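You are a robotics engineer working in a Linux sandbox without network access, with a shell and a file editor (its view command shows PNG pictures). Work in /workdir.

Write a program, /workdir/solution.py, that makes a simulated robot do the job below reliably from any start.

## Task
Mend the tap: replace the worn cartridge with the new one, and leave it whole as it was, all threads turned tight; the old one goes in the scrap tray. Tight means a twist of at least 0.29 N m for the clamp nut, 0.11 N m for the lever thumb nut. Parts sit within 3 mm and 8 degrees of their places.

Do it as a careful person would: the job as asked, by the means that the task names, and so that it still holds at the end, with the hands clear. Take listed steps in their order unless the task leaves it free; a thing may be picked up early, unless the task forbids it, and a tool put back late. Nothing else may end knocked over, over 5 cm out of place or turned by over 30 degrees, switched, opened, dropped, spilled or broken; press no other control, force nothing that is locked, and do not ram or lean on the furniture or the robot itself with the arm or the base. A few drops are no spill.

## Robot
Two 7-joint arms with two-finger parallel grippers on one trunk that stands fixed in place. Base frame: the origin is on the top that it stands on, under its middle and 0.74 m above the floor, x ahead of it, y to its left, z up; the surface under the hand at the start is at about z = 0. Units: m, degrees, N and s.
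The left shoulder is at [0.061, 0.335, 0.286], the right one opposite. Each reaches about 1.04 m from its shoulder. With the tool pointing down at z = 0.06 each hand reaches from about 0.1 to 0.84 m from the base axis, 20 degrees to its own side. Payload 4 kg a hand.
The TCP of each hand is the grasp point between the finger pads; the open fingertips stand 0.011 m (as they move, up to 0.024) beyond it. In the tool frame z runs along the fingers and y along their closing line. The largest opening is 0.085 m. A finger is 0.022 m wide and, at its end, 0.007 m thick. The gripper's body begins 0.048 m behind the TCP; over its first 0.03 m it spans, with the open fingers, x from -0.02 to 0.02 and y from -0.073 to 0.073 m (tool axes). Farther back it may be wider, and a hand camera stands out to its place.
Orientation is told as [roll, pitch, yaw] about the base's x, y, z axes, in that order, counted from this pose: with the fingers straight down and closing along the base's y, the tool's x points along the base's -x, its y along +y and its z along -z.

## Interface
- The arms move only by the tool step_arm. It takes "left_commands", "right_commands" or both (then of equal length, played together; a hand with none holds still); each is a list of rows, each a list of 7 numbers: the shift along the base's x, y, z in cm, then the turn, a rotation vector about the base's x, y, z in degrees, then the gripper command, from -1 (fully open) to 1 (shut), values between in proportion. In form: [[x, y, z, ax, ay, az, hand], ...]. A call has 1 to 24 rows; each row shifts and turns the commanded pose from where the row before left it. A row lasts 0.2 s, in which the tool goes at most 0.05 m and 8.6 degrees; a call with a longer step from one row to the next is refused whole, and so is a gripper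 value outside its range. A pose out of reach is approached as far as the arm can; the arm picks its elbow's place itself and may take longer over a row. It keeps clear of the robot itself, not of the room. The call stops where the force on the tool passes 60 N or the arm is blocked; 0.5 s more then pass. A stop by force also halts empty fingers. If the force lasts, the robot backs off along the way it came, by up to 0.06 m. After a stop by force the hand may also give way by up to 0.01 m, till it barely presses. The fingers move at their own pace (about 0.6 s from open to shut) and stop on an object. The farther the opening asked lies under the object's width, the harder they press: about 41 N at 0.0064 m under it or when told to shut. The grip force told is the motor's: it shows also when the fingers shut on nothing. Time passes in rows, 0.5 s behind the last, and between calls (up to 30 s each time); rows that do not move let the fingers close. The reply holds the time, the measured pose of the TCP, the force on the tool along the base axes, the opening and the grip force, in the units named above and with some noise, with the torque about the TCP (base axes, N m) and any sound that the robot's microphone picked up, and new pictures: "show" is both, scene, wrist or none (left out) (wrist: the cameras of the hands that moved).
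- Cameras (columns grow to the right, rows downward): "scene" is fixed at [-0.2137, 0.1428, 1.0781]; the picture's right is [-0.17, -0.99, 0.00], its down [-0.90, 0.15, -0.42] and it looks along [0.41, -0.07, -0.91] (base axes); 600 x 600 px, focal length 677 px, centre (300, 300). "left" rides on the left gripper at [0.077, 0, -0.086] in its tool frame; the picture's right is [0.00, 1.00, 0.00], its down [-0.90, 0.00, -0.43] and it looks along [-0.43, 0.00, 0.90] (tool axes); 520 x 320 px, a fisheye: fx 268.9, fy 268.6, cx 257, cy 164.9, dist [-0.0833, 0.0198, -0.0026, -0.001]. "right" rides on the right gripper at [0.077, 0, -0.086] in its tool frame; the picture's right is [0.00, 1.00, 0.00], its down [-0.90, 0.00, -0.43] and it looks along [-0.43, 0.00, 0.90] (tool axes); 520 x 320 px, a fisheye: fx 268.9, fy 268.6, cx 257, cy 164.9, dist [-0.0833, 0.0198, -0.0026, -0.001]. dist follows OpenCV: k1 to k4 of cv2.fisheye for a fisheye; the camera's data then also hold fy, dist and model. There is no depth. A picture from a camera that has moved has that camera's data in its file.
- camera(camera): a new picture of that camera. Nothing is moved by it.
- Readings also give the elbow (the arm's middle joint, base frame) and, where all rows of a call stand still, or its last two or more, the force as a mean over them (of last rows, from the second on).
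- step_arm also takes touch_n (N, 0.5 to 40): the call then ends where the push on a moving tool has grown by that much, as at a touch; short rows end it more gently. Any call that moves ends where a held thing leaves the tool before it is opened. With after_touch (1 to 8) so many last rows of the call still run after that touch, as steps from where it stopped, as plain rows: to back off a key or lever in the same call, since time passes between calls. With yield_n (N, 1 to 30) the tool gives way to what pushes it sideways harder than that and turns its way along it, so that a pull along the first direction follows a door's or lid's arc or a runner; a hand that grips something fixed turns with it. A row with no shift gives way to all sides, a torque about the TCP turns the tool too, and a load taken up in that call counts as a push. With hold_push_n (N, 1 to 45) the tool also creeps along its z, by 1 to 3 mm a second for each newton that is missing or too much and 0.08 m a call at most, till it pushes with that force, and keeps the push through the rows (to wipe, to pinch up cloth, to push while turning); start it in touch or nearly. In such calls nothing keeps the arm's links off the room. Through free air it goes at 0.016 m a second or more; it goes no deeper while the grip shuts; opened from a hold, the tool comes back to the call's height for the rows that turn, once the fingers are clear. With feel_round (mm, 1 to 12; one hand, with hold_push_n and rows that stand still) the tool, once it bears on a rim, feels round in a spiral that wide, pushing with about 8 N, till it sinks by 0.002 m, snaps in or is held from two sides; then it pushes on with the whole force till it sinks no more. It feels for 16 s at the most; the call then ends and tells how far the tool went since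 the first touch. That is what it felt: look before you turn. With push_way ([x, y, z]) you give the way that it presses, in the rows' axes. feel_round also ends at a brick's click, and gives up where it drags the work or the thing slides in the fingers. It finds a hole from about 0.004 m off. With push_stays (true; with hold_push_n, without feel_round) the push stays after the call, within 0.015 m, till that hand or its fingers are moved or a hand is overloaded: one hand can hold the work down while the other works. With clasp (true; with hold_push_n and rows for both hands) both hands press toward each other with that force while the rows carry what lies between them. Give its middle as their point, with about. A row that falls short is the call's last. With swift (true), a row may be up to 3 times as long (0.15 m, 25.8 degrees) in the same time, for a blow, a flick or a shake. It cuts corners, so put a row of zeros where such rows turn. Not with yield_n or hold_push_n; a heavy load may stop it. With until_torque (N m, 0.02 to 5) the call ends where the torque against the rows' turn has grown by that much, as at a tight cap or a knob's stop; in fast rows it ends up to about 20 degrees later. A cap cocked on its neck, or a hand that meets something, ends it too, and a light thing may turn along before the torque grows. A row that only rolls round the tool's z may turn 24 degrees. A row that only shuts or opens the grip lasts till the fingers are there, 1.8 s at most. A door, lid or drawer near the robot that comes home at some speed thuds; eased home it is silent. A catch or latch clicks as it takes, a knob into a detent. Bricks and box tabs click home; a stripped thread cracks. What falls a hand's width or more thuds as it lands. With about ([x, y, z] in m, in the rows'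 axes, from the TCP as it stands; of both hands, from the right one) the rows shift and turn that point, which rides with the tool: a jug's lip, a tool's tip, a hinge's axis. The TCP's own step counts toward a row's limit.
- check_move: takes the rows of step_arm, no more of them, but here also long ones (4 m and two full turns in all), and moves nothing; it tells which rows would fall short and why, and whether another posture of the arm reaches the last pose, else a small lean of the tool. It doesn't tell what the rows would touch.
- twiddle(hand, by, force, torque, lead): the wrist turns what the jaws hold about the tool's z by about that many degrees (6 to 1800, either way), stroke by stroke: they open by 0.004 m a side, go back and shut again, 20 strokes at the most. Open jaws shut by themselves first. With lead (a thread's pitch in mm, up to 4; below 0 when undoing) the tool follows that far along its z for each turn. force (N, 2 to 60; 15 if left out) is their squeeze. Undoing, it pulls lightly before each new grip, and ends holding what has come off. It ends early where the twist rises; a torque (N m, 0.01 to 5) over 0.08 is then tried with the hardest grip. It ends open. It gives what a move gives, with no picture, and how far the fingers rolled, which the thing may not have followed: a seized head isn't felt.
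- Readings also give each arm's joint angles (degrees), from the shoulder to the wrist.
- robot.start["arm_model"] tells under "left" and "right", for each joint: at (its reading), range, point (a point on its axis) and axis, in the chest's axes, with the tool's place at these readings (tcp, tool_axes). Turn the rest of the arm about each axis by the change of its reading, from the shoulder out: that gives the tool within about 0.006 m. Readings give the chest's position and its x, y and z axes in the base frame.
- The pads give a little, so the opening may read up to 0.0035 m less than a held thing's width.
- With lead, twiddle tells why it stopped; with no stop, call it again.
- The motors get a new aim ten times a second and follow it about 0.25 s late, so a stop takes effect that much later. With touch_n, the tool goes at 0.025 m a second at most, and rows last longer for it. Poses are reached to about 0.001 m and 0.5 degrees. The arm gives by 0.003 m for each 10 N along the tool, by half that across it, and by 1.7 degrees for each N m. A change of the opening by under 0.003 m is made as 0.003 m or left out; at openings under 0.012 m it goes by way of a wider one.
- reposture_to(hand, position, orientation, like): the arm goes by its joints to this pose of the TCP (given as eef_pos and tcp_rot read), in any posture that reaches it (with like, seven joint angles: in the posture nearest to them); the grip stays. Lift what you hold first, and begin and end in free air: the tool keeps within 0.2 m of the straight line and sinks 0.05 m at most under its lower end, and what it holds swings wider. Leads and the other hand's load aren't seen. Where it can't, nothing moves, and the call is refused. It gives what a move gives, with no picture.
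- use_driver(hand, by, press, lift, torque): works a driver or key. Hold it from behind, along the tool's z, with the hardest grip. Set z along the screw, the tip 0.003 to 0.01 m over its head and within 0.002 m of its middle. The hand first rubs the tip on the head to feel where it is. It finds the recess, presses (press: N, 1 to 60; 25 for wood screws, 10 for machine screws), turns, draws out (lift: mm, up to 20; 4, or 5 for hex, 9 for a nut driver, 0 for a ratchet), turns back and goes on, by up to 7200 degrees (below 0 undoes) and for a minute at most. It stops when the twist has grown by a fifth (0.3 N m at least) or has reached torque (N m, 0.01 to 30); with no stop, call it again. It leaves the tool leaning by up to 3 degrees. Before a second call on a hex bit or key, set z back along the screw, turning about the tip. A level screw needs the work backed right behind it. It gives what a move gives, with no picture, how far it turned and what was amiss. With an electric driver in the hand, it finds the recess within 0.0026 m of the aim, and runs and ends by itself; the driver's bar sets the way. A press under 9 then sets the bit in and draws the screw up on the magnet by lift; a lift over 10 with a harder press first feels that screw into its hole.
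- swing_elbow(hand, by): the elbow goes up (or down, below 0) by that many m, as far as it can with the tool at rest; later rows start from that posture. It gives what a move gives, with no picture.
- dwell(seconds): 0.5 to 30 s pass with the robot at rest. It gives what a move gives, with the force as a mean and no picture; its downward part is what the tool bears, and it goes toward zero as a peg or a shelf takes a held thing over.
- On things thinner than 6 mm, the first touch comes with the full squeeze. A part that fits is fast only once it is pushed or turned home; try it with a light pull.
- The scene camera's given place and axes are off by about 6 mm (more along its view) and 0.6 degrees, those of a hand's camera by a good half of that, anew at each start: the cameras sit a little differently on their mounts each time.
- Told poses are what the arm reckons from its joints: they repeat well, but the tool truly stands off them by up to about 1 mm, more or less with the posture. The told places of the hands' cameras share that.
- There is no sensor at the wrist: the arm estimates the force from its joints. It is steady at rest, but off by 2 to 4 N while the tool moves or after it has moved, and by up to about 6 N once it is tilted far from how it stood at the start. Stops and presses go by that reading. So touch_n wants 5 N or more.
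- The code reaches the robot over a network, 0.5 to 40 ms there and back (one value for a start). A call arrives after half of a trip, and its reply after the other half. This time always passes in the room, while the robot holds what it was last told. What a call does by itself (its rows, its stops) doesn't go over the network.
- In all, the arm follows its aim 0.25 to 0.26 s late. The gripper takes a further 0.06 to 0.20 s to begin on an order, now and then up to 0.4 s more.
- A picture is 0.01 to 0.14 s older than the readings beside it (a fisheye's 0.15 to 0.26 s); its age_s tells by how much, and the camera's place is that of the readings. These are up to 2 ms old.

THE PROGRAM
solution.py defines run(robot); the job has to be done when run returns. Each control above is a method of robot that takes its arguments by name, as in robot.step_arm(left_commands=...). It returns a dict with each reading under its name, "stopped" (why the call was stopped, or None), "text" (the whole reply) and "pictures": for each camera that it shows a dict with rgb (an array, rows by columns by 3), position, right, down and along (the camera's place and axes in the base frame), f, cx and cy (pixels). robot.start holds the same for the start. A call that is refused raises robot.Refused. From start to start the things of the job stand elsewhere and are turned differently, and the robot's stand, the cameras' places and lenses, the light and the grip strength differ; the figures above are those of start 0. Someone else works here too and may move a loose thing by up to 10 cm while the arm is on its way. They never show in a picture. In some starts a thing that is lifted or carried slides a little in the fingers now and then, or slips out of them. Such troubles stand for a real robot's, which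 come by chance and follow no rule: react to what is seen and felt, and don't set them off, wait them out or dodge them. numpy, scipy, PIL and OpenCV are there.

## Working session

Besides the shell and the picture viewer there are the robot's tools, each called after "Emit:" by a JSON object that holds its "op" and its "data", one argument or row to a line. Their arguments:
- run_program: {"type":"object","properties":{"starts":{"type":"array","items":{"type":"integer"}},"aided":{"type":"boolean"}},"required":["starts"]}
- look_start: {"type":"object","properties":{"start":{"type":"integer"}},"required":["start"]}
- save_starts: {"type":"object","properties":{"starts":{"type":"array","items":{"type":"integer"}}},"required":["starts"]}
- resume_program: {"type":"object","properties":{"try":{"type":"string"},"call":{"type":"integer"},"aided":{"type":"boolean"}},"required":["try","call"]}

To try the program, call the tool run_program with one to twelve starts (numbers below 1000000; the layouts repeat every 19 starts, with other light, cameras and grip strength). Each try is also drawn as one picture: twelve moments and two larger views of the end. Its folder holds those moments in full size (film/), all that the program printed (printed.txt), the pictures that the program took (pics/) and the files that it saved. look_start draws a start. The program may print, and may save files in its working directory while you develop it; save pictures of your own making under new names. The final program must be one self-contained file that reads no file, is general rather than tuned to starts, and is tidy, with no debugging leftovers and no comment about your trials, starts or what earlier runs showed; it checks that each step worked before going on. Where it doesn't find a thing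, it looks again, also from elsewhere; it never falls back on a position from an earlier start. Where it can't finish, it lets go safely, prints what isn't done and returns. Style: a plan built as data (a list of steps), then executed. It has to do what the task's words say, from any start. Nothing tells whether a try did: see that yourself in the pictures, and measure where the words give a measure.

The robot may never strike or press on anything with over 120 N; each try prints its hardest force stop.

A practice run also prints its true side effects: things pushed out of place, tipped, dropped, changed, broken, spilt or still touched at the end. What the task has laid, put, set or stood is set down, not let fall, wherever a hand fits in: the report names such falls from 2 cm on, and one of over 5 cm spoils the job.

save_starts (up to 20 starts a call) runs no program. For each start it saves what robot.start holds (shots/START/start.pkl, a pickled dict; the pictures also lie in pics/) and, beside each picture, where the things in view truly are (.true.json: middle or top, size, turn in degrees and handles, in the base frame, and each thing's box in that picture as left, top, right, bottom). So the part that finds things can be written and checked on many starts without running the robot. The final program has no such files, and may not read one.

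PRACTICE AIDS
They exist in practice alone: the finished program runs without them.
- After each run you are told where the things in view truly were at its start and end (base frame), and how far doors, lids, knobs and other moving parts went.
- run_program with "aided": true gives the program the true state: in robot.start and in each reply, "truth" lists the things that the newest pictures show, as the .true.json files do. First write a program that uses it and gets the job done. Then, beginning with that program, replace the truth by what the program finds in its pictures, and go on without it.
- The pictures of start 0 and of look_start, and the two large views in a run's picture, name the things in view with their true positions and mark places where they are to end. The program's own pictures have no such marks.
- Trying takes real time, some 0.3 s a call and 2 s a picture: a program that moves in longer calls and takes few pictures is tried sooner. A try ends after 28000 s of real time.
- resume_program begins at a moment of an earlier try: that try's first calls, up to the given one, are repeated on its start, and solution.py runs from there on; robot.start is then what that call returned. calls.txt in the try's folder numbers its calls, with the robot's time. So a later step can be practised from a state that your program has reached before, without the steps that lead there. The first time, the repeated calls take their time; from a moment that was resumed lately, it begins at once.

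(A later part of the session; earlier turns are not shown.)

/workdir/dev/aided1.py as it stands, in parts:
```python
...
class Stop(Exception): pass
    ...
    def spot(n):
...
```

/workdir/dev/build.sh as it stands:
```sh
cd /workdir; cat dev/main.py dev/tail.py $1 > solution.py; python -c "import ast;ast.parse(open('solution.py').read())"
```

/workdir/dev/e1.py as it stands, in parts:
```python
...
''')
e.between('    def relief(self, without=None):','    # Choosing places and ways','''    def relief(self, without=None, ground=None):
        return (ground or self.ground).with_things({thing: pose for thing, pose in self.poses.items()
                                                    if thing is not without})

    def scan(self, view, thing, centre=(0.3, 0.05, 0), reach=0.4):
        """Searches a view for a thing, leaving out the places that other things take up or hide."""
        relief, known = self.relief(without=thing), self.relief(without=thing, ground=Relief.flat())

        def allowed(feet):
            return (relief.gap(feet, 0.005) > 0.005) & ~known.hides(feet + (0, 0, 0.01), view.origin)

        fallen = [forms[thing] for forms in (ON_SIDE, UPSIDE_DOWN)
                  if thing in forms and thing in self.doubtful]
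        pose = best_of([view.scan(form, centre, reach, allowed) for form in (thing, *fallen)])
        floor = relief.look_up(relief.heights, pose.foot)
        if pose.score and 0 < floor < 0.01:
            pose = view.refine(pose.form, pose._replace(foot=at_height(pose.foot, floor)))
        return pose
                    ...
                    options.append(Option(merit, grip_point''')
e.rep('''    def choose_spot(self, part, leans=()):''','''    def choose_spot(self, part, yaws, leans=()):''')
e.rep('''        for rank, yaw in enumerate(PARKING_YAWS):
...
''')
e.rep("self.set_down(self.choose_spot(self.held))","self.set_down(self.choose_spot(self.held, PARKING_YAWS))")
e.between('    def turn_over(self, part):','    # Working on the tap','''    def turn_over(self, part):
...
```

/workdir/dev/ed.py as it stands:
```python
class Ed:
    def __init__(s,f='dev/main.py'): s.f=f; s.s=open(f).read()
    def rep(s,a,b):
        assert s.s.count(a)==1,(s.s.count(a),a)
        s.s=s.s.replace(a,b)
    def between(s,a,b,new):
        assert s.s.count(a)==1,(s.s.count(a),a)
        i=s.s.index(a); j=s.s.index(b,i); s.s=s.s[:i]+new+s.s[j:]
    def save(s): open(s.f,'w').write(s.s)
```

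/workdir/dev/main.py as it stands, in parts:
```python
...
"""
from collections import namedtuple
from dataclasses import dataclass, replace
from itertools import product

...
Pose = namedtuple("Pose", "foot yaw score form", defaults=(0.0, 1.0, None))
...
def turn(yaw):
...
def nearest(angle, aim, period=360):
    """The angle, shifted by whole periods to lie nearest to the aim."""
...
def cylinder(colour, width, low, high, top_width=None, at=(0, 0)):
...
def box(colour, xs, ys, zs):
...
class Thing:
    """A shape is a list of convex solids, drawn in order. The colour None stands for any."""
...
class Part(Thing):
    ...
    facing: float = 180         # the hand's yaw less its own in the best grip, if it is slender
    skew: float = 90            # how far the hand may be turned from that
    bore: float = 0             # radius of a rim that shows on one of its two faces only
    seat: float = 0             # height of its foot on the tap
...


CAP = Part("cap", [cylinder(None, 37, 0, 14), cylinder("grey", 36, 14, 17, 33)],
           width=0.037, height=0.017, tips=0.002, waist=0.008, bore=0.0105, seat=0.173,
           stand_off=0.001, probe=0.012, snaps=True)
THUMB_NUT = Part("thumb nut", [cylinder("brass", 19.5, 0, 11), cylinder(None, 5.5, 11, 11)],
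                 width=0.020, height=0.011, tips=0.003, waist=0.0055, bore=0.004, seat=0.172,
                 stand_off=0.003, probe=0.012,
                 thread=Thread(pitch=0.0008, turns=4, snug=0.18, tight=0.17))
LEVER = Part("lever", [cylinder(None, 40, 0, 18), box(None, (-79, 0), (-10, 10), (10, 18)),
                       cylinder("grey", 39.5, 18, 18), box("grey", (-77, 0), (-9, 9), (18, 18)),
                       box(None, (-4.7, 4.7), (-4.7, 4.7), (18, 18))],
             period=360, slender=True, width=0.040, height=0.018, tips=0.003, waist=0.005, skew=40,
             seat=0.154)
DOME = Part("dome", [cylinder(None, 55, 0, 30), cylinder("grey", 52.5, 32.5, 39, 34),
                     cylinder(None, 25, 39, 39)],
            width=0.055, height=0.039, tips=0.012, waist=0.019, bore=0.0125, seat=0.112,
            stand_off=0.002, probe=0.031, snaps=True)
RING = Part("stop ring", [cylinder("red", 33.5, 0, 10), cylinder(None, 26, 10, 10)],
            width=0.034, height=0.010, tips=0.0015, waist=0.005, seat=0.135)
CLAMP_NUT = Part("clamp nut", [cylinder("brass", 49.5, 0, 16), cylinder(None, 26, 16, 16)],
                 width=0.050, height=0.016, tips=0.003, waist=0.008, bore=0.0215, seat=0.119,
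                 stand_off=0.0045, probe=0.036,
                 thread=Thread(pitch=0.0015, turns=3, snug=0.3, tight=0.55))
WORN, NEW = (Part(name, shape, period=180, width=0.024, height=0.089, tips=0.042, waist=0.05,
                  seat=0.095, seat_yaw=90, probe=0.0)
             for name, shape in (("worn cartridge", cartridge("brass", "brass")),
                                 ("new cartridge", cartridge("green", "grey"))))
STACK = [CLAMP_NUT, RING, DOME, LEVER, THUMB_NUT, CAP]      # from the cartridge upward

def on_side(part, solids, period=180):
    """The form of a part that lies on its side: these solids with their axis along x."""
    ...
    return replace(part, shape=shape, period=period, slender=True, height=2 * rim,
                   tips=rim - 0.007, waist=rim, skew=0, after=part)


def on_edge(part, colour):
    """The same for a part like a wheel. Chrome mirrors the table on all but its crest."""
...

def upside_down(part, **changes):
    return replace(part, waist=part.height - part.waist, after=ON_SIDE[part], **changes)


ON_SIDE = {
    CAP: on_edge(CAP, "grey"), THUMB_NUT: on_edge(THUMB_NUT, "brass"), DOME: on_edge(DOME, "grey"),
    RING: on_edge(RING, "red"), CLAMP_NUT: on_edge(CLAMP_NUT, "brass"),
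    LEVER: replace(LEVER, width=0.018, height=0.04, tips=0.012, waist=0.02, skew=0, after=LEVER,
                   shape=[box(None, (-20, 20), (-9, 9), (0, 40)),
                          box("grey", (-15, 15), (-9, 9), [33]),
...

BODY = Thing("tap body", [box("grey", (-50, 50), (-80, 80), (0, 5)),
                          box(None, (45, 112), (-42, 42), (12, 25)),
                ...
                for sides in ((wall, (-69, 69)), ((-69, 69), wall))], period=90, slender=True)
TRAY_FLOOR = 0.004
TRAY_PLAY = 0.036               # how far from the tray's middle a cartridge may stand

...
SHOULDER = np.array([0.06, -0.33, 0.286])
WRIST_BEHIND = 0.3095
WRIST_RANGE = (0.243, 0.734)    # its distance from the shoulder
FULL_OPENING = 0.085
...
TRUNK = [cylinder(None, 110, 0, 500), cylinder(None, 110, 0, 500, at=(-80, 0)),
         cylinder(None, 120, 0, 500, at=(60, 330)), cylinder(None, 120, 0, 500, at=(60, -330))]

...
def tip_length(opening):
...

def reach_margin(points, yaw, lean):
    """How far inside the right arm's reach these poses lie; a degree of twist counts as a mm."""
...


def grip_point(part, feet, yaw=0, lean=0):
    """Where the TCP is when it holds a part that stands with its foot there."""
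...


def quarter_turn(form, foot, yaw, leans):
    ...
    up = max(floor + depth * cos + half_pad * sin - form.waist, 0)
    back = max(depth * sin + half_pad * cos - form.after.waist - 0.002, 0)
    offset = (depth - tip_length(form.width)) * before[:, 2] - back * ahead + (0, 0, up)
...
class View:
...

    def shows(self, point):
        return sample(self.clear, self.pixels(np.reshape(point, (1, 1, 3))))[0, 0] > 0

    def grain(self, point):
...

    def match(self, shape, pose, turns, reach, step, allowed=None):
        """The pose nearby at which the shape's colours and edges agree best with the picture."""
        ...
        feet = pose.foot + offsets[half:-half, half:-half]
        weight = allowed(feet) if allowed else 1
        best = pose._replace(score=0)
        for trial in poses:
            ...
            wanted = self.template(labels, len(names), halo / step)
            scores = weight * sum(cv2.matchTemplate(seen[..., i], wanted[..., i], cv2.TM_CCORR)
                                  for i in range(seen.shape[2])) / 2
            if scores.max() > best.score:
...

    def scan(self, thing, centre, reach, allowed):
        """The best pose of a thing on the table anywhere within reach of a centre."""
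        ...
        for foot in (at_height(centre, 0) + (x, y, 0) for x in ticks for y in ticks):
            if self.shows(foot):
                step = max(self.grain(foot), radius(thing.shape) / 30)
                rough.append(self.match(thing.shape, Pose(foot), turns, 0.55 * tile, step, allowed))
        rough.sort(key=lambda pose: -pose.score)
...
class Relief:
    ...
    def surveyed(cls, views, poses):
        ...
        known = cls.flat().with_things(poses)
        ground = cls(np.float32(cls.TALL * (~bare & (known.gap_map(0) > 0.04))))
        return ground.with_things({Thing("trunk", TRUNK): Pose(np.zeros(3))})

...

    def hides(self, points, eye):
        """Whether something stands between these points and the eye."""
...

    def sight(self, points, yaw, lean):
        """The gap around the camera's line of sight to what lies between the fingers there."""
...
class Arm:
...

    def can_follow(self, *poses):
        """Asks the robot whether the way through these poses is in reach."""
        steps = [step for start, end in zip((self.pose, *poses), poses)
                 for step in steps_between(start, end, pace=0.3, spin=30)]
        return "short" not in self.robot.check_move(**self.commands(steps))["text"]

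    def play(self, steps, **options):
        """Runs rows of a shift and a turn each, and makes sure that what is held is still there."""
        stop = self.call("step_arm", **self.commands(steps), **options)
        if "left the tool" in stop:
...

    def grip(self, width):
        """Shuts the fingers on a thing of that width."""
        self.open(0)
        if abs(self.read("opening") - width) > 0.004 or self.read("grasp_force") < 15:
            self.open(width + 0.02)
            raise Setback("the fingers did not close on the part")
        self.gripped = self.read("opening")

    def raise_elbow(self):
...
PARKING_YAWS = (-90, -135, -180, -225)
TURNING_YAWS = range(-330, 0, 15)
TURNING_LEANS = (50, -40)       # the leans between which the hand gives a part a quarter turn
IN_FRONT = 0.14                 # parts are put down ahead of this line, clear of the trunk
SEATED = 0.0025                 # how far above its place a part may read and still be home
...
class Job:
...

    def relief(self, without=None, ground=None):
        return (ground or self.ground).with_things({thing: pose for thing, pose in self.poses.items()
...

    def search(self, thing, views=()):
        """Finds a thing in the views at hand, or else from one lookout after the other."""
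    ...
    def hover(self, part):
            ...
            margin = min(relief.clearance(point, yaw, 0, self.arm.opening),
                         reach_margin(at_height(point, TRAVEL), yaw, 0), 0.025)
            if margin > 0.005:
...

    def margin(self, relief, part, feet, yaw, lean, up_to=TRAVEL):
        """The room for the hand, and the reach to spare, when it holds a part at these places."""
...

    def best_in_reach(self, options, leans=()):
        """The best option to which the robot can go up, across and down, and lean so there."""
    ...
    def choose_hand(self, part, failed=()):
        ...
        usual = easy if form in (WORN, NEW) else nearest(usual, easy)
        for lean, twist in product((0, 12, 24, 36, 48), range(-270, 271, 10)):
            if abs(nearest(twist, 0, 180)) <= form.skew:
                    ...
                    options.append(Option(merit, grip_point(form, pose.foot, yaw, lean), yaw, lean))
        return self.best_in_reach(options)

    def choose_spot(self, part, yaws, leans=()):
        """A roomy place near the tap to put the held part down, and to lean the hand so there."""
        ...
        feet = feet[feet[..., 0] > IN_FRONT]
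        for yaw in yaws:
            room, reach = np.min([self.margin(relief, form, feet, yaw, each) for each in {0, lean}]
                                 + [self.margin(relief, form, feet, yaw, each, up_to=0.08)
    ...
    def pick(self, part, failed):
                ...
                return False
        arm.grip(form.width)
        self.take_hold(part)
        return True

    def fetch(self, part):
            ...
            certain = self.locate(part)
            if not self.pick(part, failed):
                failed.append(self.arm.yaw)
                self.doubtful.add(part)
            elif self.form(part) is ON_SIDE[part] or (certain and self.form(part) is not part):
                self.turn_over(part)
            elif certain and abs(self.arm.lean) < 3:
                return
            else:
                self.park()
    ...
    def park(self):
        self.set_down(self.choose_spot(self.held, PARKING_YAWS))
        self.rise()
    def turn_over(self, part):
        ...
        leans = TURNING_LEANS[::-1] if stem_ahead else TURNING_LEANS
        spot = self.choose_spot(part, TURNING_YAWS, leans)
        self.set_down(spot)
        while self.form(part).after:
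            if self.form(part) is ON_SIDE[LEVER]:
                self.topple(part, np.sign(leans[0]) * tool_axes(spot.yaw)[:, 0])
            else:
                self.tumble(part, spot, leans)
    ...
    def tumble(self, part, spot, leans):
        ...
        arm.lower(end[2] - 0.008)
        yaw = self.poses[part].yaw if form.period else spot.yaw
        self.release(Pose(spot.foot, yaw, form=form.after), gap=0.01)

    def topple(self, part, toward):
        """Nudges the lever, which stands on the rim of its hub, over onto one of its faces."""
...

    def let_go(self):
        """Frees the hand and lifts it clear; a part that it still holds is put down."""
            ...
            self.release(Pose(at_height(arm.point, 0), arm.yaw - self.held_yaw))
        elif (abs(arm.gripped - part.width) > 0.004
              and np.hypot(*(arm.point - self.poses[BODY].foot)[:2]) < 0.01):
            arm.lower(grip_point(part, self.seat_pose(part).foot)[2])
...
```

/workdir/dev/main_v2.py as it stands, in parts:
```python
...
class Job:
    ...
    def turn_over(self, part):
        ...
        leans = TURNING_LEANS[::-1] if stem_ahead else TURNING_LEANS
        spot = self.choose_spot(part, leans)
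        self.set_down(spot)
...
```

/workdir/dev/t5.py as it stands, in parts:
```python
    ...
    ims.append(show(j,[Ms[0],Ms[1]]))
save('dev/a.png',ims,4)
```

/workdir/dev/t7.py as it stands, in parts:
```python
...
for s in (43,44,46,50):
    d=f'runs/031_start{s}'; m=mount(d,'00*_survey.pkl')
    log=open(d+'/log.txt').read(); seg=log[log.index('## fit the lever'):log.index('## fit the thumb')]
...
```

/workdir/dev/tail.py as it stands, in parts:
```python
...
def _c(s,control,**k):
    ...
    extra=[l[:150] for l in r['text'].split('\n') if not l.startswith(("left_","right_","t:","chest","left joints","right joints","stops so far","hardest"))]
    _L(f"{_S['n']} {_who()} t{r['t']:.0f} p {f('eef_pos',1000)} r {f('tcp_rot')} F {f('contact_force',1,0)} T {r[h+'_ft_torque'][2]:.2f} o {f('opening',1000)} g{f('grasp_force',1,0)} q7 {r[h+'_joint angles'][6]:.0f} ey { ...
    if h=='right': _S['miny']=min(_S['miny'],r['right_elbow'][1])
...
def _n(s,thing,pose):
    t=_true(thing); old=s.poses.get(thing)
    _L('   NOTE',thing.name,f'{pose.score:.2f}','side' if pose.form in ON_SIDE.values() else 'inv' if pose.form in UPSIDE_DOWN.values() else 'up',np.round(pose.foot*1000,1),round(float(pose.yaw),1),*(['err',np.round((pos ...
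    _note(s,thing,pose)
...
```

```bash
cd /workdir; awk '$1>=686 && $1<=716 || (/NOTE lever/ && $NF>=660 && $NF<=720)' runs/033_start102/log.txt | sed -E 's/ T .* o / o /; s/ q7.*ey [-0-9.]+//; s/<turn_over|<fetch//' | cut -c1-130 | grep -v raise_elbow; ls runs/033_start102/{6[3-9],7[0-2]}*.pkl
```

```text
   NOTE lever 0.77 inv [448.3   9.1   0. ] 299.5 err [ 1.7 -0.6  0. ] -179.5 tilt 180 MOVED @locate 664
   NOTE lever 0.85 inv [447.2   8.9   0. ] 298.5 err [ 0.6 -0.9  0. ] 179.5 tilt 180  @examine 668
   NOTE lever 0.82 inv [446.6   9.1   0. ] 297.0 err [ 0.1 -0.7  0. ] 178.0 tilt 180  @pick 674
   NOTE lever 0.77 inv [446.6   9.1   0. ] 298.0 err [ 0.1 -0.7  0. ] 179.0 tilt 180  @pick 677
686 open<release<set_down t1153 p 440.7 -190.5 31.1 r -0.2 0.3 -104.9 F -0 0 1 o 54.8 g0 
687 tumble<fetch t1153 p 439.9 -190.7 36.6 r -0.2 0.3 -104.9 F 1 -0 -1 o 54.8 g0 
688 glide<tumble t1154 p 439.1 -194.1 36.6 r -0.4 16.8 -105.0 F -1 0 -1 o 54.8 g0 
689 glide<tumble t1156 p 437.3 -198.8 37.0 r -0.2 33.8 -104.9 F -1 -0 -1 o 54.8 g0 
691 glide<tumble t1158 p 436.7 -202.4 37.0 r -0.5 49.8 -105.5 F -0 -1 -0 o 54.8 g0 
692 lower<tumble t1159 p 437.2 -202.4 32.3 r -0.5 49.8 -105.5 F -0 0 0 o 54.8 g0 
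693 open<grip<tumble t1161 p 437.1 -202.8 32.5 r -0.5 49.8 -105.5 F 0 -1 0 o 40.0 g42 
694 tumble<fetch t1162 p 436.8 -202.4 47.0 r -0.5 49.7 -105.5 F 1 0 -3 o 40.0 g42 
695 glide<tumble t1163 p 438.9 -196.0 47.7 r 0.0 31.7 -105.1 F -0 -1 -1 o 40.0 g42 
696 glide<tumble t1164 p 441.1 -190.5 47.6 r 0.3 13.7 -105.3 F -1 -1 -0 o 40.0 g42 
697 glide<tumble t1165 p 442.4 -184.5 47.6 r 0.0 -4.3 -105.2 F -0 -1 2 o 40.0 g42 
698 glide<tumble t1166 p 444.2 -177.6 47.6 r 0.6 -22.3 -105.4 F -0 1 -2 o 40.0 g42 
699 glide<tumble t1168 p 446.1 -171.2 47.3 r 0.7 -40.5 -105.6 F -1 0 -1 o 40.0 g42 
700 lower<tumble t1170 p 446.4 -171.0 35.0 r 0.6 -40.4 -105.5 F -1 1 1 o 40.0 g42 ["stopped in row 10 (right hand): the force on t
701 lower<tumble t1171 p 446.4 -170.9 35.0 r 0.6 -40.4 -105.5 F -1 1 1 o 40.0 g42 ["stopped in row 3 (right hand): the force on th
702 open<release<tumble t1172 p 446.4 -170.9 34.9 r 0.6 -40.4 -105.5 F -1 1 0 o 49.7 g0 
703 topple<fetch t1173 p 445.9 -171.0 87.6 r 0.6 -40.3 -105.6 F -0 1 -1 o 49.7 g0 
704 open<topple t1174 p 446.0 -171.1 87.4 r 0.6 -40.4 -105.6 F -0 1 -0 o 0.0 g30 
705 glide<topple t1175 p 441.3 -188.1 87.7 r 0.3 -27.0 -105.3 F 0 2 0 o 0.0 g30 
706 glide<topple t1176 p 436.1 -206.5 87.5 r 0.3 -13.8 -105.3 F -0 2 -1 o 0.0 g30 
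707 glide<topple t1177 p 431.2 -223.6 87.1 r 0.4 -0.5 -105.1 F 1 1 -0 o 0.0 g30 
708 lower<topple t1179 p 431.5 -224.5 52.0 r 0.1 -0.1 -105.2 F -0 -1 -0 o 0.0 g30 
709 topple<fetch t1183 p 441.9 -184.9 52.2 r 0.2 -0.1 -105.1 F -1 -1 -0 o 0.0 g30 
710 rise<fetch t1184 p 441.3 -185.0 249.7 r 0.2 0.0 -105.2 F 1 0 -2 o 0.0 g30 
712 glide<travel<sightings t1187 p 446.3 -164.9 249.7 r 0.2 -0.4 164.7 F 0 -1 -0 o 60.5 g0 
713 rest<shoot<look t1188 p 446.5 -165.2 249.6 r 0.2 -0.4 164.8 F 0 -1 -0 o 60.5 g0 
   NOTE lever 0.61 side [ 442.2 -163.3    0. ] 9.0 err [32.2  1.7 10. ] -85.0 tilt 90  @locate 713
715 glide<travel<hover t1197 p 364.1 -155.9 249.1 r -0.2 0.1 164.8 F 1 -0 -1 o 60.5 g0 
716 hover<locate t1198 p 364.0 -156.0 109.7 r 0.0 -0.1 164.9 F -1 1 -0 o 60.5 g0 
   NOTE lever 0.57 side [ 439.9 -163.3    0. ] 9.5 err [29.9  1.7 10. ] -84.5 tilt 90  @examine 717
runs/033_start102/632_look.pkl
runs/033_start102/636_look.pkl
runs/033_start102/642_look.pkl
runs/033_start102/645_look.pkl
runs/033_start102/647_look.pkl
runs/033_start102/664_look.pkl
runs/033_start102/668_look.pkl
runs/033_start102/674_look.pkl
runs/033_start102/677_look.pkl
runs/033_start102/713_look.pkl
runs/033_start102/717_look.pkl
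runs/033_start102/723_look.pkl
runs/033_start102/726_look.pkl
runs/033_start102/729_look.pkl
```

```bash
cd /workdir; cat > dev/crop2.py <<'E'
import sys; sys.path.insert(0,'dev')
from off import *
# crop2.py cols scale half  dir:call:x:y[:z] ...
cols,sc,half=int(sys.argv[1]),float(sys.argv[2]),int(sys.argv[3]); ims=[]
for a in sys.argv[4:]:
    d,n,*xyz=a.split(':'); d=glob.glob('runs/'+d)[0]; P=load(glob.glob(f'{d}/{int(n):03d}_*.pkl')[0]); v=View(shot(P),mount(d,'00*_survey.pkl'))
    p=np.array([*map(float,xyz),10][:3])/1000; c=v.pixels(p[None])[0]
    im=cv2.getRectSubPix(P['rgb'],(2*half,2*half),(float(c[0]),float(c[1]))); im=cv2.resize(im,None,fx=sc,fy=sc,interpolation=cv2.INTER_CUBIC).copy()
    cv2.putText(im,d[-3:]+':'+n,(3,14),0,0.5,(255,255,0),1); ims.append(im)
save('dev/a.png',ims,cols)
E
python dev/crop2.py 4 1.6 110 033*102:632:430:30 033*102:636:430:30 033*102:647:430:30 033*102:713:420:-165 033*102:717:420:-165 033*102:723:420:-165 033*102:729:420:-165 033*102:668:430:30; grep -E 'NOTE lever' runs/033_start102/log.txt | sed -n '4,8p'
```

```text
   NOTE lever 0.52 side [375.8 159.6   0. ] 3.5 err [29.8  5.6  5. ] 84.5 tilt 90 MOVED @locate 632
   NOTE lever 0.47 side [376.7 158.5   0. ] 3.0 err [30.7  4.5  5. ] 84.0 tilt 90  @examine 636
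   NOTE lever 0.48 side [375.2 159.    0. ] 6.0 err [29.2  5.   5. ] 87.0 tilt 90  @pick 642
   NOTE lever 0.77 inv [448.3   9.1   0. ] 299.5 err [ 1.7 -0.6  0. ] -179.5 tilt 180 MOVED @locate 664
   NOTE lever 0.85 inv [447.2   8.9   0. ] 298.5 err [ 0.6 -0.9  0. ] 179.5 tilt 180  @examine 668
```

View /workdir/dev/a.png

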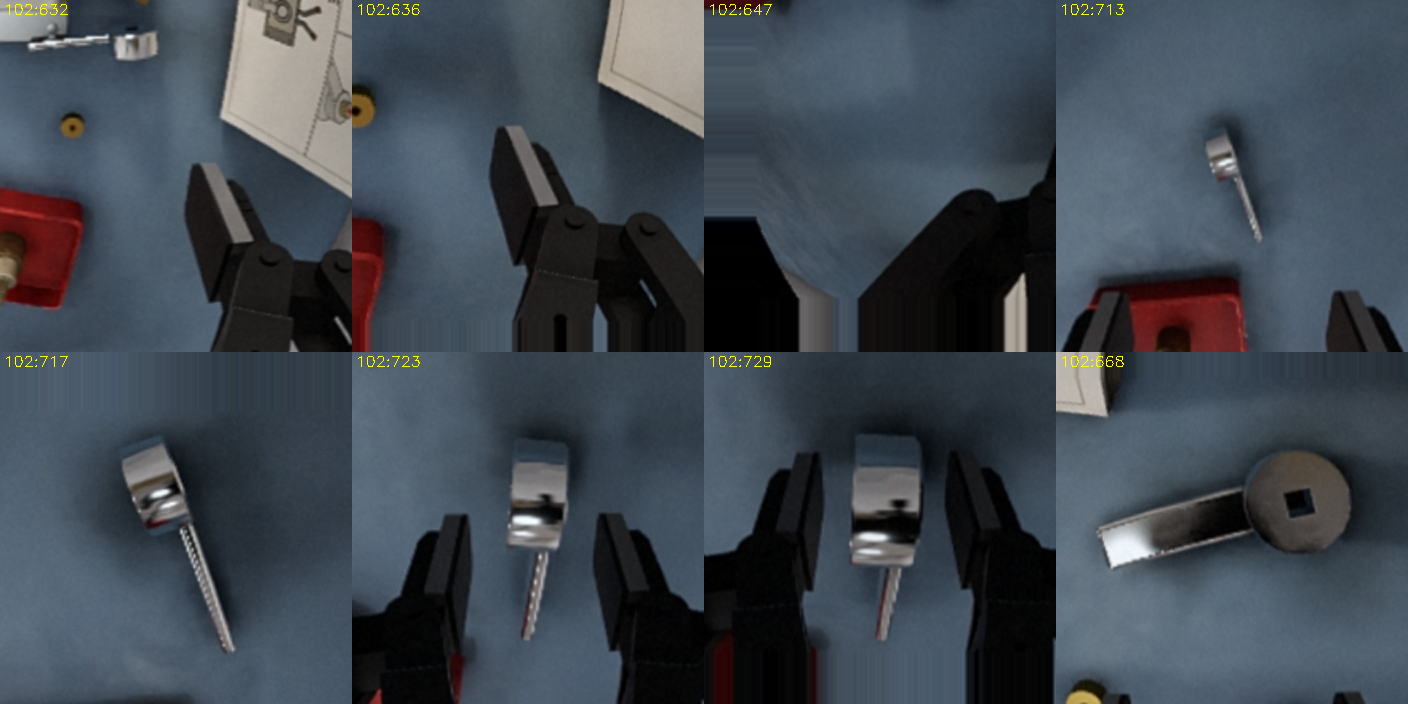

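```bash
cd /workdir; grep -B5 'SETBACK the part slipped' runs/033_start102/log.txt | awk '$1>740 && $1<900' | sed -E 's/ T .* o / o /; s/ q7.*ey [-0-9.]+//; s/<turn_over|<fetch//' | cut -c1-150 | grep -v SETB; grep -E 'NOTE lever' runs/033_start102/log.txt | awk '$NF>740 && $NF<800' | cut -c1-120;  python dev/crop2.py 4 1.3 130 033*108:$(grep 'NOTE dome 0.68' runs/033_start108/log.txt | head -1 | sed -E 's/.*\[ *([-0-9.]+) +([-0-9.]+) +[-0-9.]+ *\] [-0-9.]+ err.* ([0-9]+)$/\3:\1:\2/') $(for a in "111 dome" "105 dome" "102 dome" "103 cap" "110 thumb" "101 dome" "104 lever"; do set -- $a; echo 033*$1:$(grep -E "NOTE $2.* side" runs/033_start$1/log.txt | head -1 | sed -E 's/.*side \[ *([-0-9.]+) +([-0-9.]+) .* ([0-9]+)$/\3:\1:\2/'); done)
```

```text
774 lower<tumble t1298 p 424.0 -11.8 32.6 r 0.2 50.0 -74.9 F 1 -1 1 o 54.8 g0 
775 open<grip<tumble t1300 p 424.0 -11.7 32.6 r 0.3 50.0 -74.8 F 1 -1 1 o 39.7 g42 
776 tumble<fetch t1301 p 424.0 -12.4 47.9 r 0.1 50.0 -75.0 F 2 0 -2 o 39.2 g40 
777 glide<tumble t1302 p 422.8 -6.1 48.3 r 0.2 32.1 -75.1 F 1 -1 -1 o 39.2 g40 
778 glide<tumble t1303 p 420.9 0.4 49.4 r 0.4 14.0 -74.9 F 0 -0 -0 o 27.5 g0 
780 rise<travel<set_down t1304 p 420.9 0.6 50.7 r 0.0 14.0 -75.0 F -0 -0 -1 o 0.0 g30 ['stopped in row 1 (right hand): the held thing left the tool; t
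781 rise<travel<set_down t1306 p 420.9 0.6 50.6 r -0.1 14.1 -75.0 F -0 -0 -1 o 0.0 g30 
817 tumble<fetch t1378 p 436.2 -203.4 47.4 r 0.1 50.2 -105.2 F 1 -1 -3 o 38.9 g41 
818 glide<tumble t1380 p 438.3 -197.5 47.1 r 0.1 32.2 -105.4 F -0 0 -1 o 38.9 g41 
819 glide<tumble t1381 p 440.1 -190.6 48.7 r 0.5 14.2 -104.9 F 0 0 2 o 38.1 g42 
820 glide<tumble t1382 p 441.5 -186.5 47.6 r 0.0 3.8 -105.2 F 1 -0 1 o 0.0 g33 ['stopped in row 2 (right hand): the held thing left the tool; the comm
821 glide<tumble t1384 p 441.3 -186.4 47.7 r 0.1 3.7 -105.1 F 1 1 0 o 0.0 g34 
   NOTE lever 0.68 inv [435.5   7.3   0. ] 91.5 err [-0.4 -0.7  0. ] 179.5 tilt 180  @locate 747
   NOTE lever 0.80 inv [436.    7.1   0. ] 92.0 err [ 0.  -0.9  0. ] -180.0 tilt 180  @examine 751
   NOTE lever 0.79 inv [435.2   7.1   0. ] 94.0 err [-0.7 -0.9  0. ] -178.0 tilt 180  @pick 757
   NOTE lever 0.75 inv [434.9   6.8   0. ] 94.0 err [-1.1 -1.2  0. ] -178.0 tilt 180  @pick 760
   NOTE lever 0.77 inv [421.3  12.6   0. ] 182.0 err [ 0.3 -0.8  0. ] 179.0 tilt 180 MOVED @locate 786
   NOTE lever 0.86 inv [421.8  12.6   0. ] 183.0 err [ 0.7 -0.8  0. ] -180.0 tilt 180  @examine 790
   NOTE lever 0.77 inv [421.9  13.9   0. ] 181.5 err [0.9 0.5 0. ] 178.5 tilt 180  @pick 797
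```

View /workdir/dev/a.png

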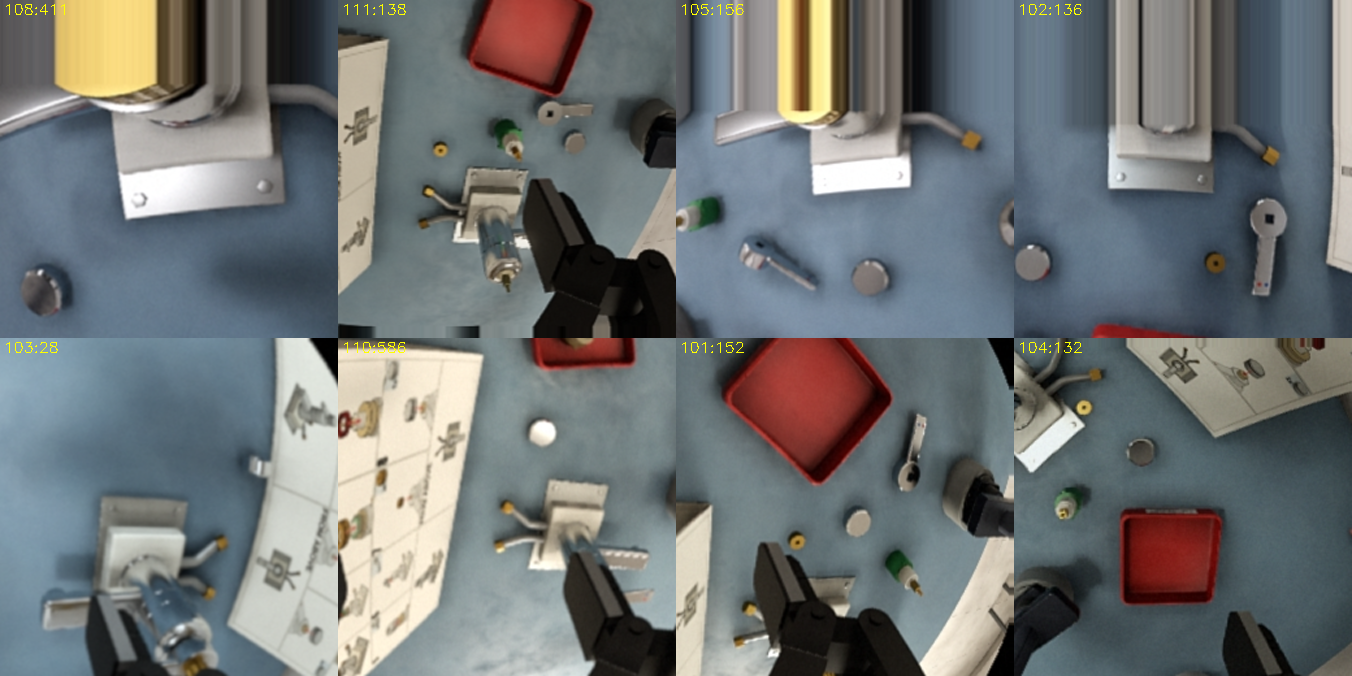

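```bash
cd /workdir; cp dev/main.py dev/main_v3.py; cat > dev/e3.py <<'E'
import sys; sys.path.insert(0,'dev')
from ed import Ed
e=Ed()
e.rep("from collections import namedtuple\n","from collections import namedtuple\nfrom copy import copy\n")
# forms
e.rep('''    skew: float = 90            # how far the hand may be turned from that
''','''    skew: float = 90            # how far the hand may be turned from that if room is short
''')
e.rep("def on_side(part, solids, period=180):","def on_side(part, solids, period=180, skew=90):")
e.rep("waist=rim, skew=0, after=part)","waist=rim, skew=skew, after=part)")
e.between("def upside_down(part, **changes):","BODY = Thing(",'''def wheel_forms(part, colour, **changes):
    """The forms of a round part that has fallen on its edge or upside down."""
    side = on_edge(part, colour)
    return [side, replace(part, waist=part.height - part.waist, after=side, **changes)]


def lever_forms():
    """On the rim of its hub, its foot toward +y and its arm either way; and upside down."""
    sides = [replace(LEVER, width=0.018, height=0.04, tips=0.012, waist=0.02, skew=30, after=LEVER,
                     shape=[box(None, (-20, 20), (-9, 9), (0, 40)),
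                            box("grey", (-15, 15), (-9, 9), [33]),
                            box("grey", (19 * way, 78 * way), (-6, -1.5), (14, 25))])
             for way in (-1, 1)]
    shape = [box(None, (-79, 0), (-10, 10), (0, 8)), box("grey", (-77, -20), (-9, 9), [8])]
    return [*sides, replace(LEVER, shape=shape + LEVER.shape[::2], tips=0.009, waist=0.013,
                            facing=90, skew=90, after=sides[0])]


FALLEN = {
    CAP: wheel_forms(CAP, "grey"),
    THUMB_NUT: wheel_forms(THUMB_NUT, "brass"),
    LEVER: lever_forms(),
    DOME: wheel_forms(DOME, "grey", shape=[cylinder(None, 55, 9, 39), cylinder("grey", 54, 39, 39),
                                           cylinder(None, 25, 2, 2)]),
    RING: [on_edge(RING, "red")],
    CLAMP_NUT: wheel_forms(CLAMP_NUT, "brass"),
    **{part: [on_side(part, part.shape[:1] + part.shape[2:], period=360, skew=10)]
       for part in (WORN, NEW)}}
UPSIDE_DOWN = {part: forms[-1] for part, forms in FALLEN.items() if len(forms) > 1}
RED_DOT = box(None, range(-73, -60), range(-8, 9), [18])    # where it may be on the lever's top

''')
e.rep("form.after.waist - 0.002, 0)","form.after.waist - 0.002, -0.003)")
# robot
e.rep("WRIST_BEHIND = 0.3095\n","UPPER_ARM, FOREARM, WRIST_BEHIND = 0.4208, 0.3143, 0.3095\n")
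e.rep("WRIST_RANGE = (0.243, 0.734)    # its distance from the shoulder","WRIST_RANGE = (0.243, 0.734)    # the wrist's distance from the shoulder")
e.rep("cylinder(None, 120, 0, 500, at=(60, 330)), cylinder(None, 120, 0, 500, at=(60, -330))]","cylinder(None, 94, 0, 500, at=(60, 330)), cylinder(None, 94, 0, 500, at=(60, -330))]")
e.between("def reach_margin(points, yaw, lean):","def grip_point",'''def wrist_bend(points, yaw, lean):
    """How clearly the hand points below the line of the forearm. Near 0 the wrist may flip."""
    x, y, z = np.moveaxis(wrist(points, yaw, lean) - SHOULDER, -1, 0)
    span = np.clip(np.sqrt(x * x + y * y + z * z), *WRIST_RANGE)
    slope = (np.arccos((FOREARM ** 2 + span ** 2 - UPPER_ARM ** 2) / (2 * FOREARM * span))
             - np.arctan2(z, np.hypot(x, y)))
    fingers = tool_axes(yaw, lean)[:, 2]
    level = complex(*fingers[:2]) * np.exp(-1j * np.arctan2(y, x))
    return -fingers[2] * np.cos(slope) - level.real * np.sin(slope) - 0.25 * np.abs(level.imag)


def reach_margin(points, yaw, lean):
    """How far inside the right arm's reach these poses lie; a degree of twist counts as a mm."""
    span = np.linalg.norm(wrist(points, yaw, lean) - SHOULDER, axis=-1)
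    twist = (150 - np.abs(yaw - easy_yaw(points))) / 1000
    return np.min([span - WRIST_RANGE[0], WRIST_RANGE[1] - span, twist,
                   wrist_bend(points, yaw, lean) / 4 - 0.015], axis=0)


''')
# view
e.rep('''    def shows(self, point):
        return sample(self.clear, self.pixels(np.reshape(point, (1, 1, 3))))[0, 0] > 0
''','''    def shows(self, points):
        return sample(self.clear, self.pixels(points[None])).any()

    def masked(self, relief, lowest):
        """This view without whatever stands on the relief and is higher than that."""
        picture, view = self.picture, copy(self)
        lens = np.array([[picture["f"], 0, picture["cx"]], [0, picture["fy"], picture["cy"]], [0, 0, 1]])
        pixels = np.float32(np.dstack(np.indices(self.clear.shape)[::-1]))
        flat = cv2.fisheye.undistortPoints(pixels.reshape(1, -1, 2), lens, np.array(picture["dist"]))
        rays = np.dstack([flat.reshape(pixels.shape), np.ones(self.clear.shape)]) @ self.axes
        rays /= np.maximum(-rays[..., 2:], 0.01)
        for height in np.geomspace(lowest, self.origin[2], 40):
            points = self.origin + rays * (self.origin[2] - height)
            view.clear = view.clear * (relief.look_up(relief.heights, points) < height)
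        return view
''')
e.rep("def match(self, shape, pose, turns, reach, step, allowed=None):","def match(self, shape, pose, turns, reach, step):")
e.rep("        weight = allowed(feet) if allowed else 1\n","")
e.rep('''            scores = weight * sum(cv2.matchTemplate(seen[..., i], wanted[..., i], cv2.TM_CCORR)
                                  for i in range(seen.shape[2])) / 2''','''            scores = sum(cv2.matchTemplate(seen[..., i], wanted[..., i], cv2.TM_CCORR)
                         for i in range(seen.shape[2])) / 2''')
e.rep("def scan(self, thing, centre, reach, allowed):","def scan(self, thing, centre, reach):")
e.rep("            if self.shows(foot):\n","            if self.shows(foot + box(None, (-40, 0, 40), (-40, 0, 40), [0])[1]):\n")
e.rep("0.55 * tile, step, allowed))","0.55 * tile, step))")
e.between("    def hides(self, points, eye):","    def sight(","")
e.rep('''        ground = cls(np.float32(cls.TALL * (~bare & (known.gap_map(0) > 0.04))))
''','''        ground = cls(np.float32(cls.TALL * ((distance_to(bare) > 1) & (known.gap_map(0) > 0.04))))
''')
# arm
e.between("    def can_follow(self, *poses):","    def play(",'''    def can_follow(self, *poses):
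        """Asks the robot whether the way through these poses is in reach."""
        if any(wrist_bend(pose[:3], *pose[3:5]) < 0 for pose in np.linspace(*poses[:2], 8)[1:]):
            return False
        steps = [step for start, end in zip((self.pose, *poses), poses)
                 for step in steps_between(start, end, pace=0.3, spin=30)]
        return "short" not in self.robot.check_move(**self.commands(steps))["text"]

''')
e.rep('''    def grip(self, width):
        """Shuts the fingers on a thing of that width."""
        self.open(0)
        if abs(self.read("opening") - width) > 0.004 or self.read("grasp_force") < 15:
''','''    def grip(self, width, any_way=False):
        """Shuts the fingers on a thing of that width, unless it may lie any way between them."""
        self.open(0)
        opening = self.read("opening")
        fits = opening > 0.004 if any_way else abs(opening - width) < 0.004
        if not fits or self.read("grasp_force") < 15:
''')
e.rep('''        self.gripped = self.read("opening")
''','''        self.gripped = opening
''')
# job
e.rep("TURNING_YAWS = range(-330, 0, 15)\nTURNING_LEANS = (50, -40)       # the leans between which the hand gives a part a quarter turn\n",
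"ALL_YAWS = range(-330, 0, 15)\nTURNING_LEANS = (50, -40)       # the leans between which the hand gives a part a quarter turn\nWALL_SIDE = 0.58                # the wrist goes no farther right of the tap: the elbow needs room\n")
e.between("    def relief(self, without=None, ground=None):","    def search(",'''    def relief(self, without=None):
        return self.ground.with_things({thing: pose for thing, pose in self.poses.items()
                                        if thing is not without})

    def scan(self, view, thing, centre=(0.3, 0.05, 0), reach=0.4):
        """Searches a view for a thing, leaving out what is known to be something else."""
        relief = self.relief(without=thing)
        chrome = thing in (CAP, LEVER, DOME)        # these look like the tap's base plate
        view = view.masked(relief, (PLATE + TRAY_FLOOR) / 2 if chrome else PLATE + 0.001)
        forms = [thing, *FALLEN[thing]] if thing in self.doubtful else [thing]
        pose = best_of([view.scan(form, centre, reach) for form in forms])
        floor = relief.look_up(relief.heights, pose.foot)
        if pose.score and 0 < floor < 0.01:
            pose = view.refine(pose.form, pose._replace(foot=at_height(pose.foot, floor)))
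        return pose

''')
e.rep("TRAY_FLOOR = 0.004\n","PLATE, TRAY_FLOOR = 0.005, 0.004\n")
e.rep("reach_margin(at_height(point, TRAVEL), yaw, 0), 0.025)","self.reach(point, yaw, 0), 0.025)")
e.between("    def margin(self, relief","    def best_in_reach",'''    def reach(self, points, yaw, lean, up_to=TRAVEL):
        """The reach to spare at these points and above them."""
        aside = self.poses[BODY].foot[1] - wrist(points, yaw, lean)[..., 1]
        return np.min([reach_margin(points, yaw, lean), WALL_SIDE - aside,
                       reach_margin(at_height(points, up_to), yaw, lean)], axis=0)

    def margin(self, relief, part, feet, yaw, lean, up_to=TRAVEL):
        """The room for the hand, and the reach to spare, when it holds a part at these places."""
        points = grip_point(part, feet, yaw, lean)
        room = np.minimum(relief.clearance(points, yaw, lean, part.width + 0.02),
                          relief.sight(points, yaw, lean) + 0.004)
        return room, self.reach(points, yaw, lean, up_to)

''')
e.between("        for lean, twist in product((0, 12","        return self.best_in_reach(options)\n\n    def choose_spot",'''        for lean, twist in product(range(0, 61, 12), range(-270, 271, 10)):
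            yaw, askew = usual + twist, abs(nearest(twist, 0, 180))
            if askew <= form.skew:
                room, reach = self.margin(relief, form, pose.foot, yaw, lean)
                merit = (min(room, 0.015) + 2 * min(room, 0) + min(reach, 0.01) - lean / 1000
                         - abs(twist) / 50000 - 0.004 * sum(abs(yaw - old) < 35 for old in failed)
                         - 0.025 * bool(form.after and form.period and askew))
                if reach > 0.005 and room > -0.01:
                    options.append(Option(merit, grip_point(form, pose.foot, yaw, lean), yaw, lean))
''')
e.rep("    def choose_spot(self, part, yaws, leans=()):","    def choose_spot(self, part, leans=()):")
e.rep("        for yaw in yaws:\n","        for yaw in ALL_YAWS if leans or lean > 3 else PARKING_YAWS:\n")
e.rep("self.choose_spot(self.held, PARKING_YAWS)","self.choose_spot(self.held)")
e.rep("self.choose_spot(part, TURNING_YAWS, leans)","self.choose_spot(part, leans)")
e.rep('''        arm.grip(form.width)
        self.take_hold(part)
        return True
''','''        arm.grip(form.width, any_way=part in self.doubtful)
        self.take_hold(part)
        return True

    def holds_square(self, form):
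        askew = abs(nearest(self.held_yaw - form.facing, 0, 180)) if form.period else 0
        return askew < 15 and abs(self.arm.gripped - form.width) < 0.004
''')
e.rep('''            if not self.pick(part, failed):
                failed.append(self.arm.yaw)
                self.doubtful.add(part)
            elif self.form(part) is ON_SIDE[part] or (certain and self.form(part) is not part):
                self.turn_over(part)
            elif certain and abs(self.arm.lean) < 3:
                return
''','''            form = self.form(part)
            if not self.pick(part, failed):
                failed.append(self.arm.yaw)
                self.doubtful.add(part)
            elif certain and form is part and abs(self.arm.lean) < 3:
                return
            elif certain and form is not part and self.holds_square(form):
                self.turn_over(part)
''')
e.rep('''            if self.form(part) is ON_SIDE[LEVER]:
                self.topple(part, np.sign(leans[0]) * tool_axes(spot.yaw)[:, 0])
''','''            if self.form(part).after is LEVER:
                self.topple(part)
''')
e.rep('''        yaw = self.poses[part].yaw if form.period else spot.yaw
        self.release(Pose(spot.foot, yaw, form=form.after), gap=0.01)
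''','''        self.release(Pose(spot.foot, spot.yaw + 90 * (part is LEVER), form=form.after), gap=0.01)
''')
e.between("    def topple(self, part, toward):","    def let_go",'''    def topple(self, part):
        """Nudges the lever, which stands on the rim of its hub, over onto its foot."""
        arm, pose, level = self.arm, self.poses[part], 0.035 + tip_length(0)
        ahead = turn(pose.yaw)[:, 1]
        arm.move_to_height(level + 0.025)
        arm.open(0)
        arm.glide(at_height(pose.foot - 0.035 * ahead, level + 0.025), arm.yaw, 0)
        arm.lower(level, pace=0.004)
        arm.move(arm.point + 0.045 * ahead, pace=0.012)
        self.poses[part] = Pose(pose.foot + 0.025 * ahead, pose.yaw)

''')
e.rep("        elif (abs(arm.gripped - part.width) > 0.004\n","        elif (abs(arm.gripped - self.form(part).width) > 0.004\n")
e.save()
e=Ed('dev/tail.py')
e.rep("'side' if pose.form in ON_SIDE.values() else 'inv' if pose.form in UPSIDE_DOWN.values() else 'up'","'inv' if pose.form in UPSIDE_DOWN.values() else 'side' if getattr(pose.form,'after',None) else 'up'")
e.rep('''q7 {r[h+'_joint angles'][6]:.0f}''','''q7 {r[h+'_joint angles'][6]:.0f} q5 {r[h+'_joint angles'][4]:.0f} q6 {r[h+'_joint angles'][5]:.0f}''')
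e.save()
E
python dev/e3.py && python -c "
import sys; sys.path.insert(0,'dev'); import main"
cat > dev/t10.py <<'E'
import sys,re,pickle; sys.path.insert(0,'dev')
from t4 import *
def known(d,upto=1e9):
    T={}
    for f in sorted(glob.glob(d+'/[0-9]*.pkl'),key=lambda f:int(os.path.basename(f).split('_')[0])):
        n=int(os.path.basename(f).split('_')[0]); P=load(f)
        for t in P['truth'] or []:
            if 'centre' in t: T[t['name']]=t
        yield n,P,dict(T)
if __name__=='__main__':
    ims=[]; seen=set()
    for d in sorted(glob.glob('runs/031_*'))+sorted(glob.glob('runs/033_*')):
        s=int(d.split('start')[1])
        if s%19 in seen: continue
        seen.add(s%19); j=job_of(d)
        # parked parts from the log's release lines
        order=iter(STACK[::-1]); 
        for l in open(d+'/log.txt'):
            if l.startswith('## take off the '): cur=[p for p in STACK if p.name==l[16:].strip()][0]
            if l.startswith('## put the worn'): break
            if 'open<release<set_down' in l:
                w=l.split(); j.poses[cur]=Pose(np.array([float(w[4]),float(w[5]),0])/1000,float(w[10])+180)
        r=j.relief(); feet=Relief.cells()[::2,::2]; Ms=[]
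        for leans in ((50,-40),(60,-30)):
            A=False
            for yaw in ALL_YAWS:
                room,reach=np.min([j.margin(r,CLAMP_NUT,feet,yaw,0)]+[j.margin(r,CLAMP_NUT,feet,yaw,l,0.08) for l in leans],axis=0)
                A=A|((room>0.005)&(reach>0.005)&(r.gap(feet,0)>0.03)&(feet[...,0]>IN_FRONT))
            Ms.append(A)
        print(s,[int(m.sum()) for m in Ms],end='; ')
        ims.append(cv2.resize(show(j,Ms),None,fx=.75,fy=.75,interpolation=cv2.INTER_AREA))
    save('dev/a.png',ims,5)
E
python dev/t10.py
```

```text
39 [0, 0]; 40 [1, 0]; 42 [14, 1]; 43 [27, 32]; 44 [1, 0]; 45 [10, 0]; 46 [0, 0]; 47 [0, 0]; 48 [12, 5]; 49 [37, 13]; 50 [0, 0]; 51 [0, 0]; 109 [13, 10]; 110 [0, 0]; 111 [4, 18]; 
```

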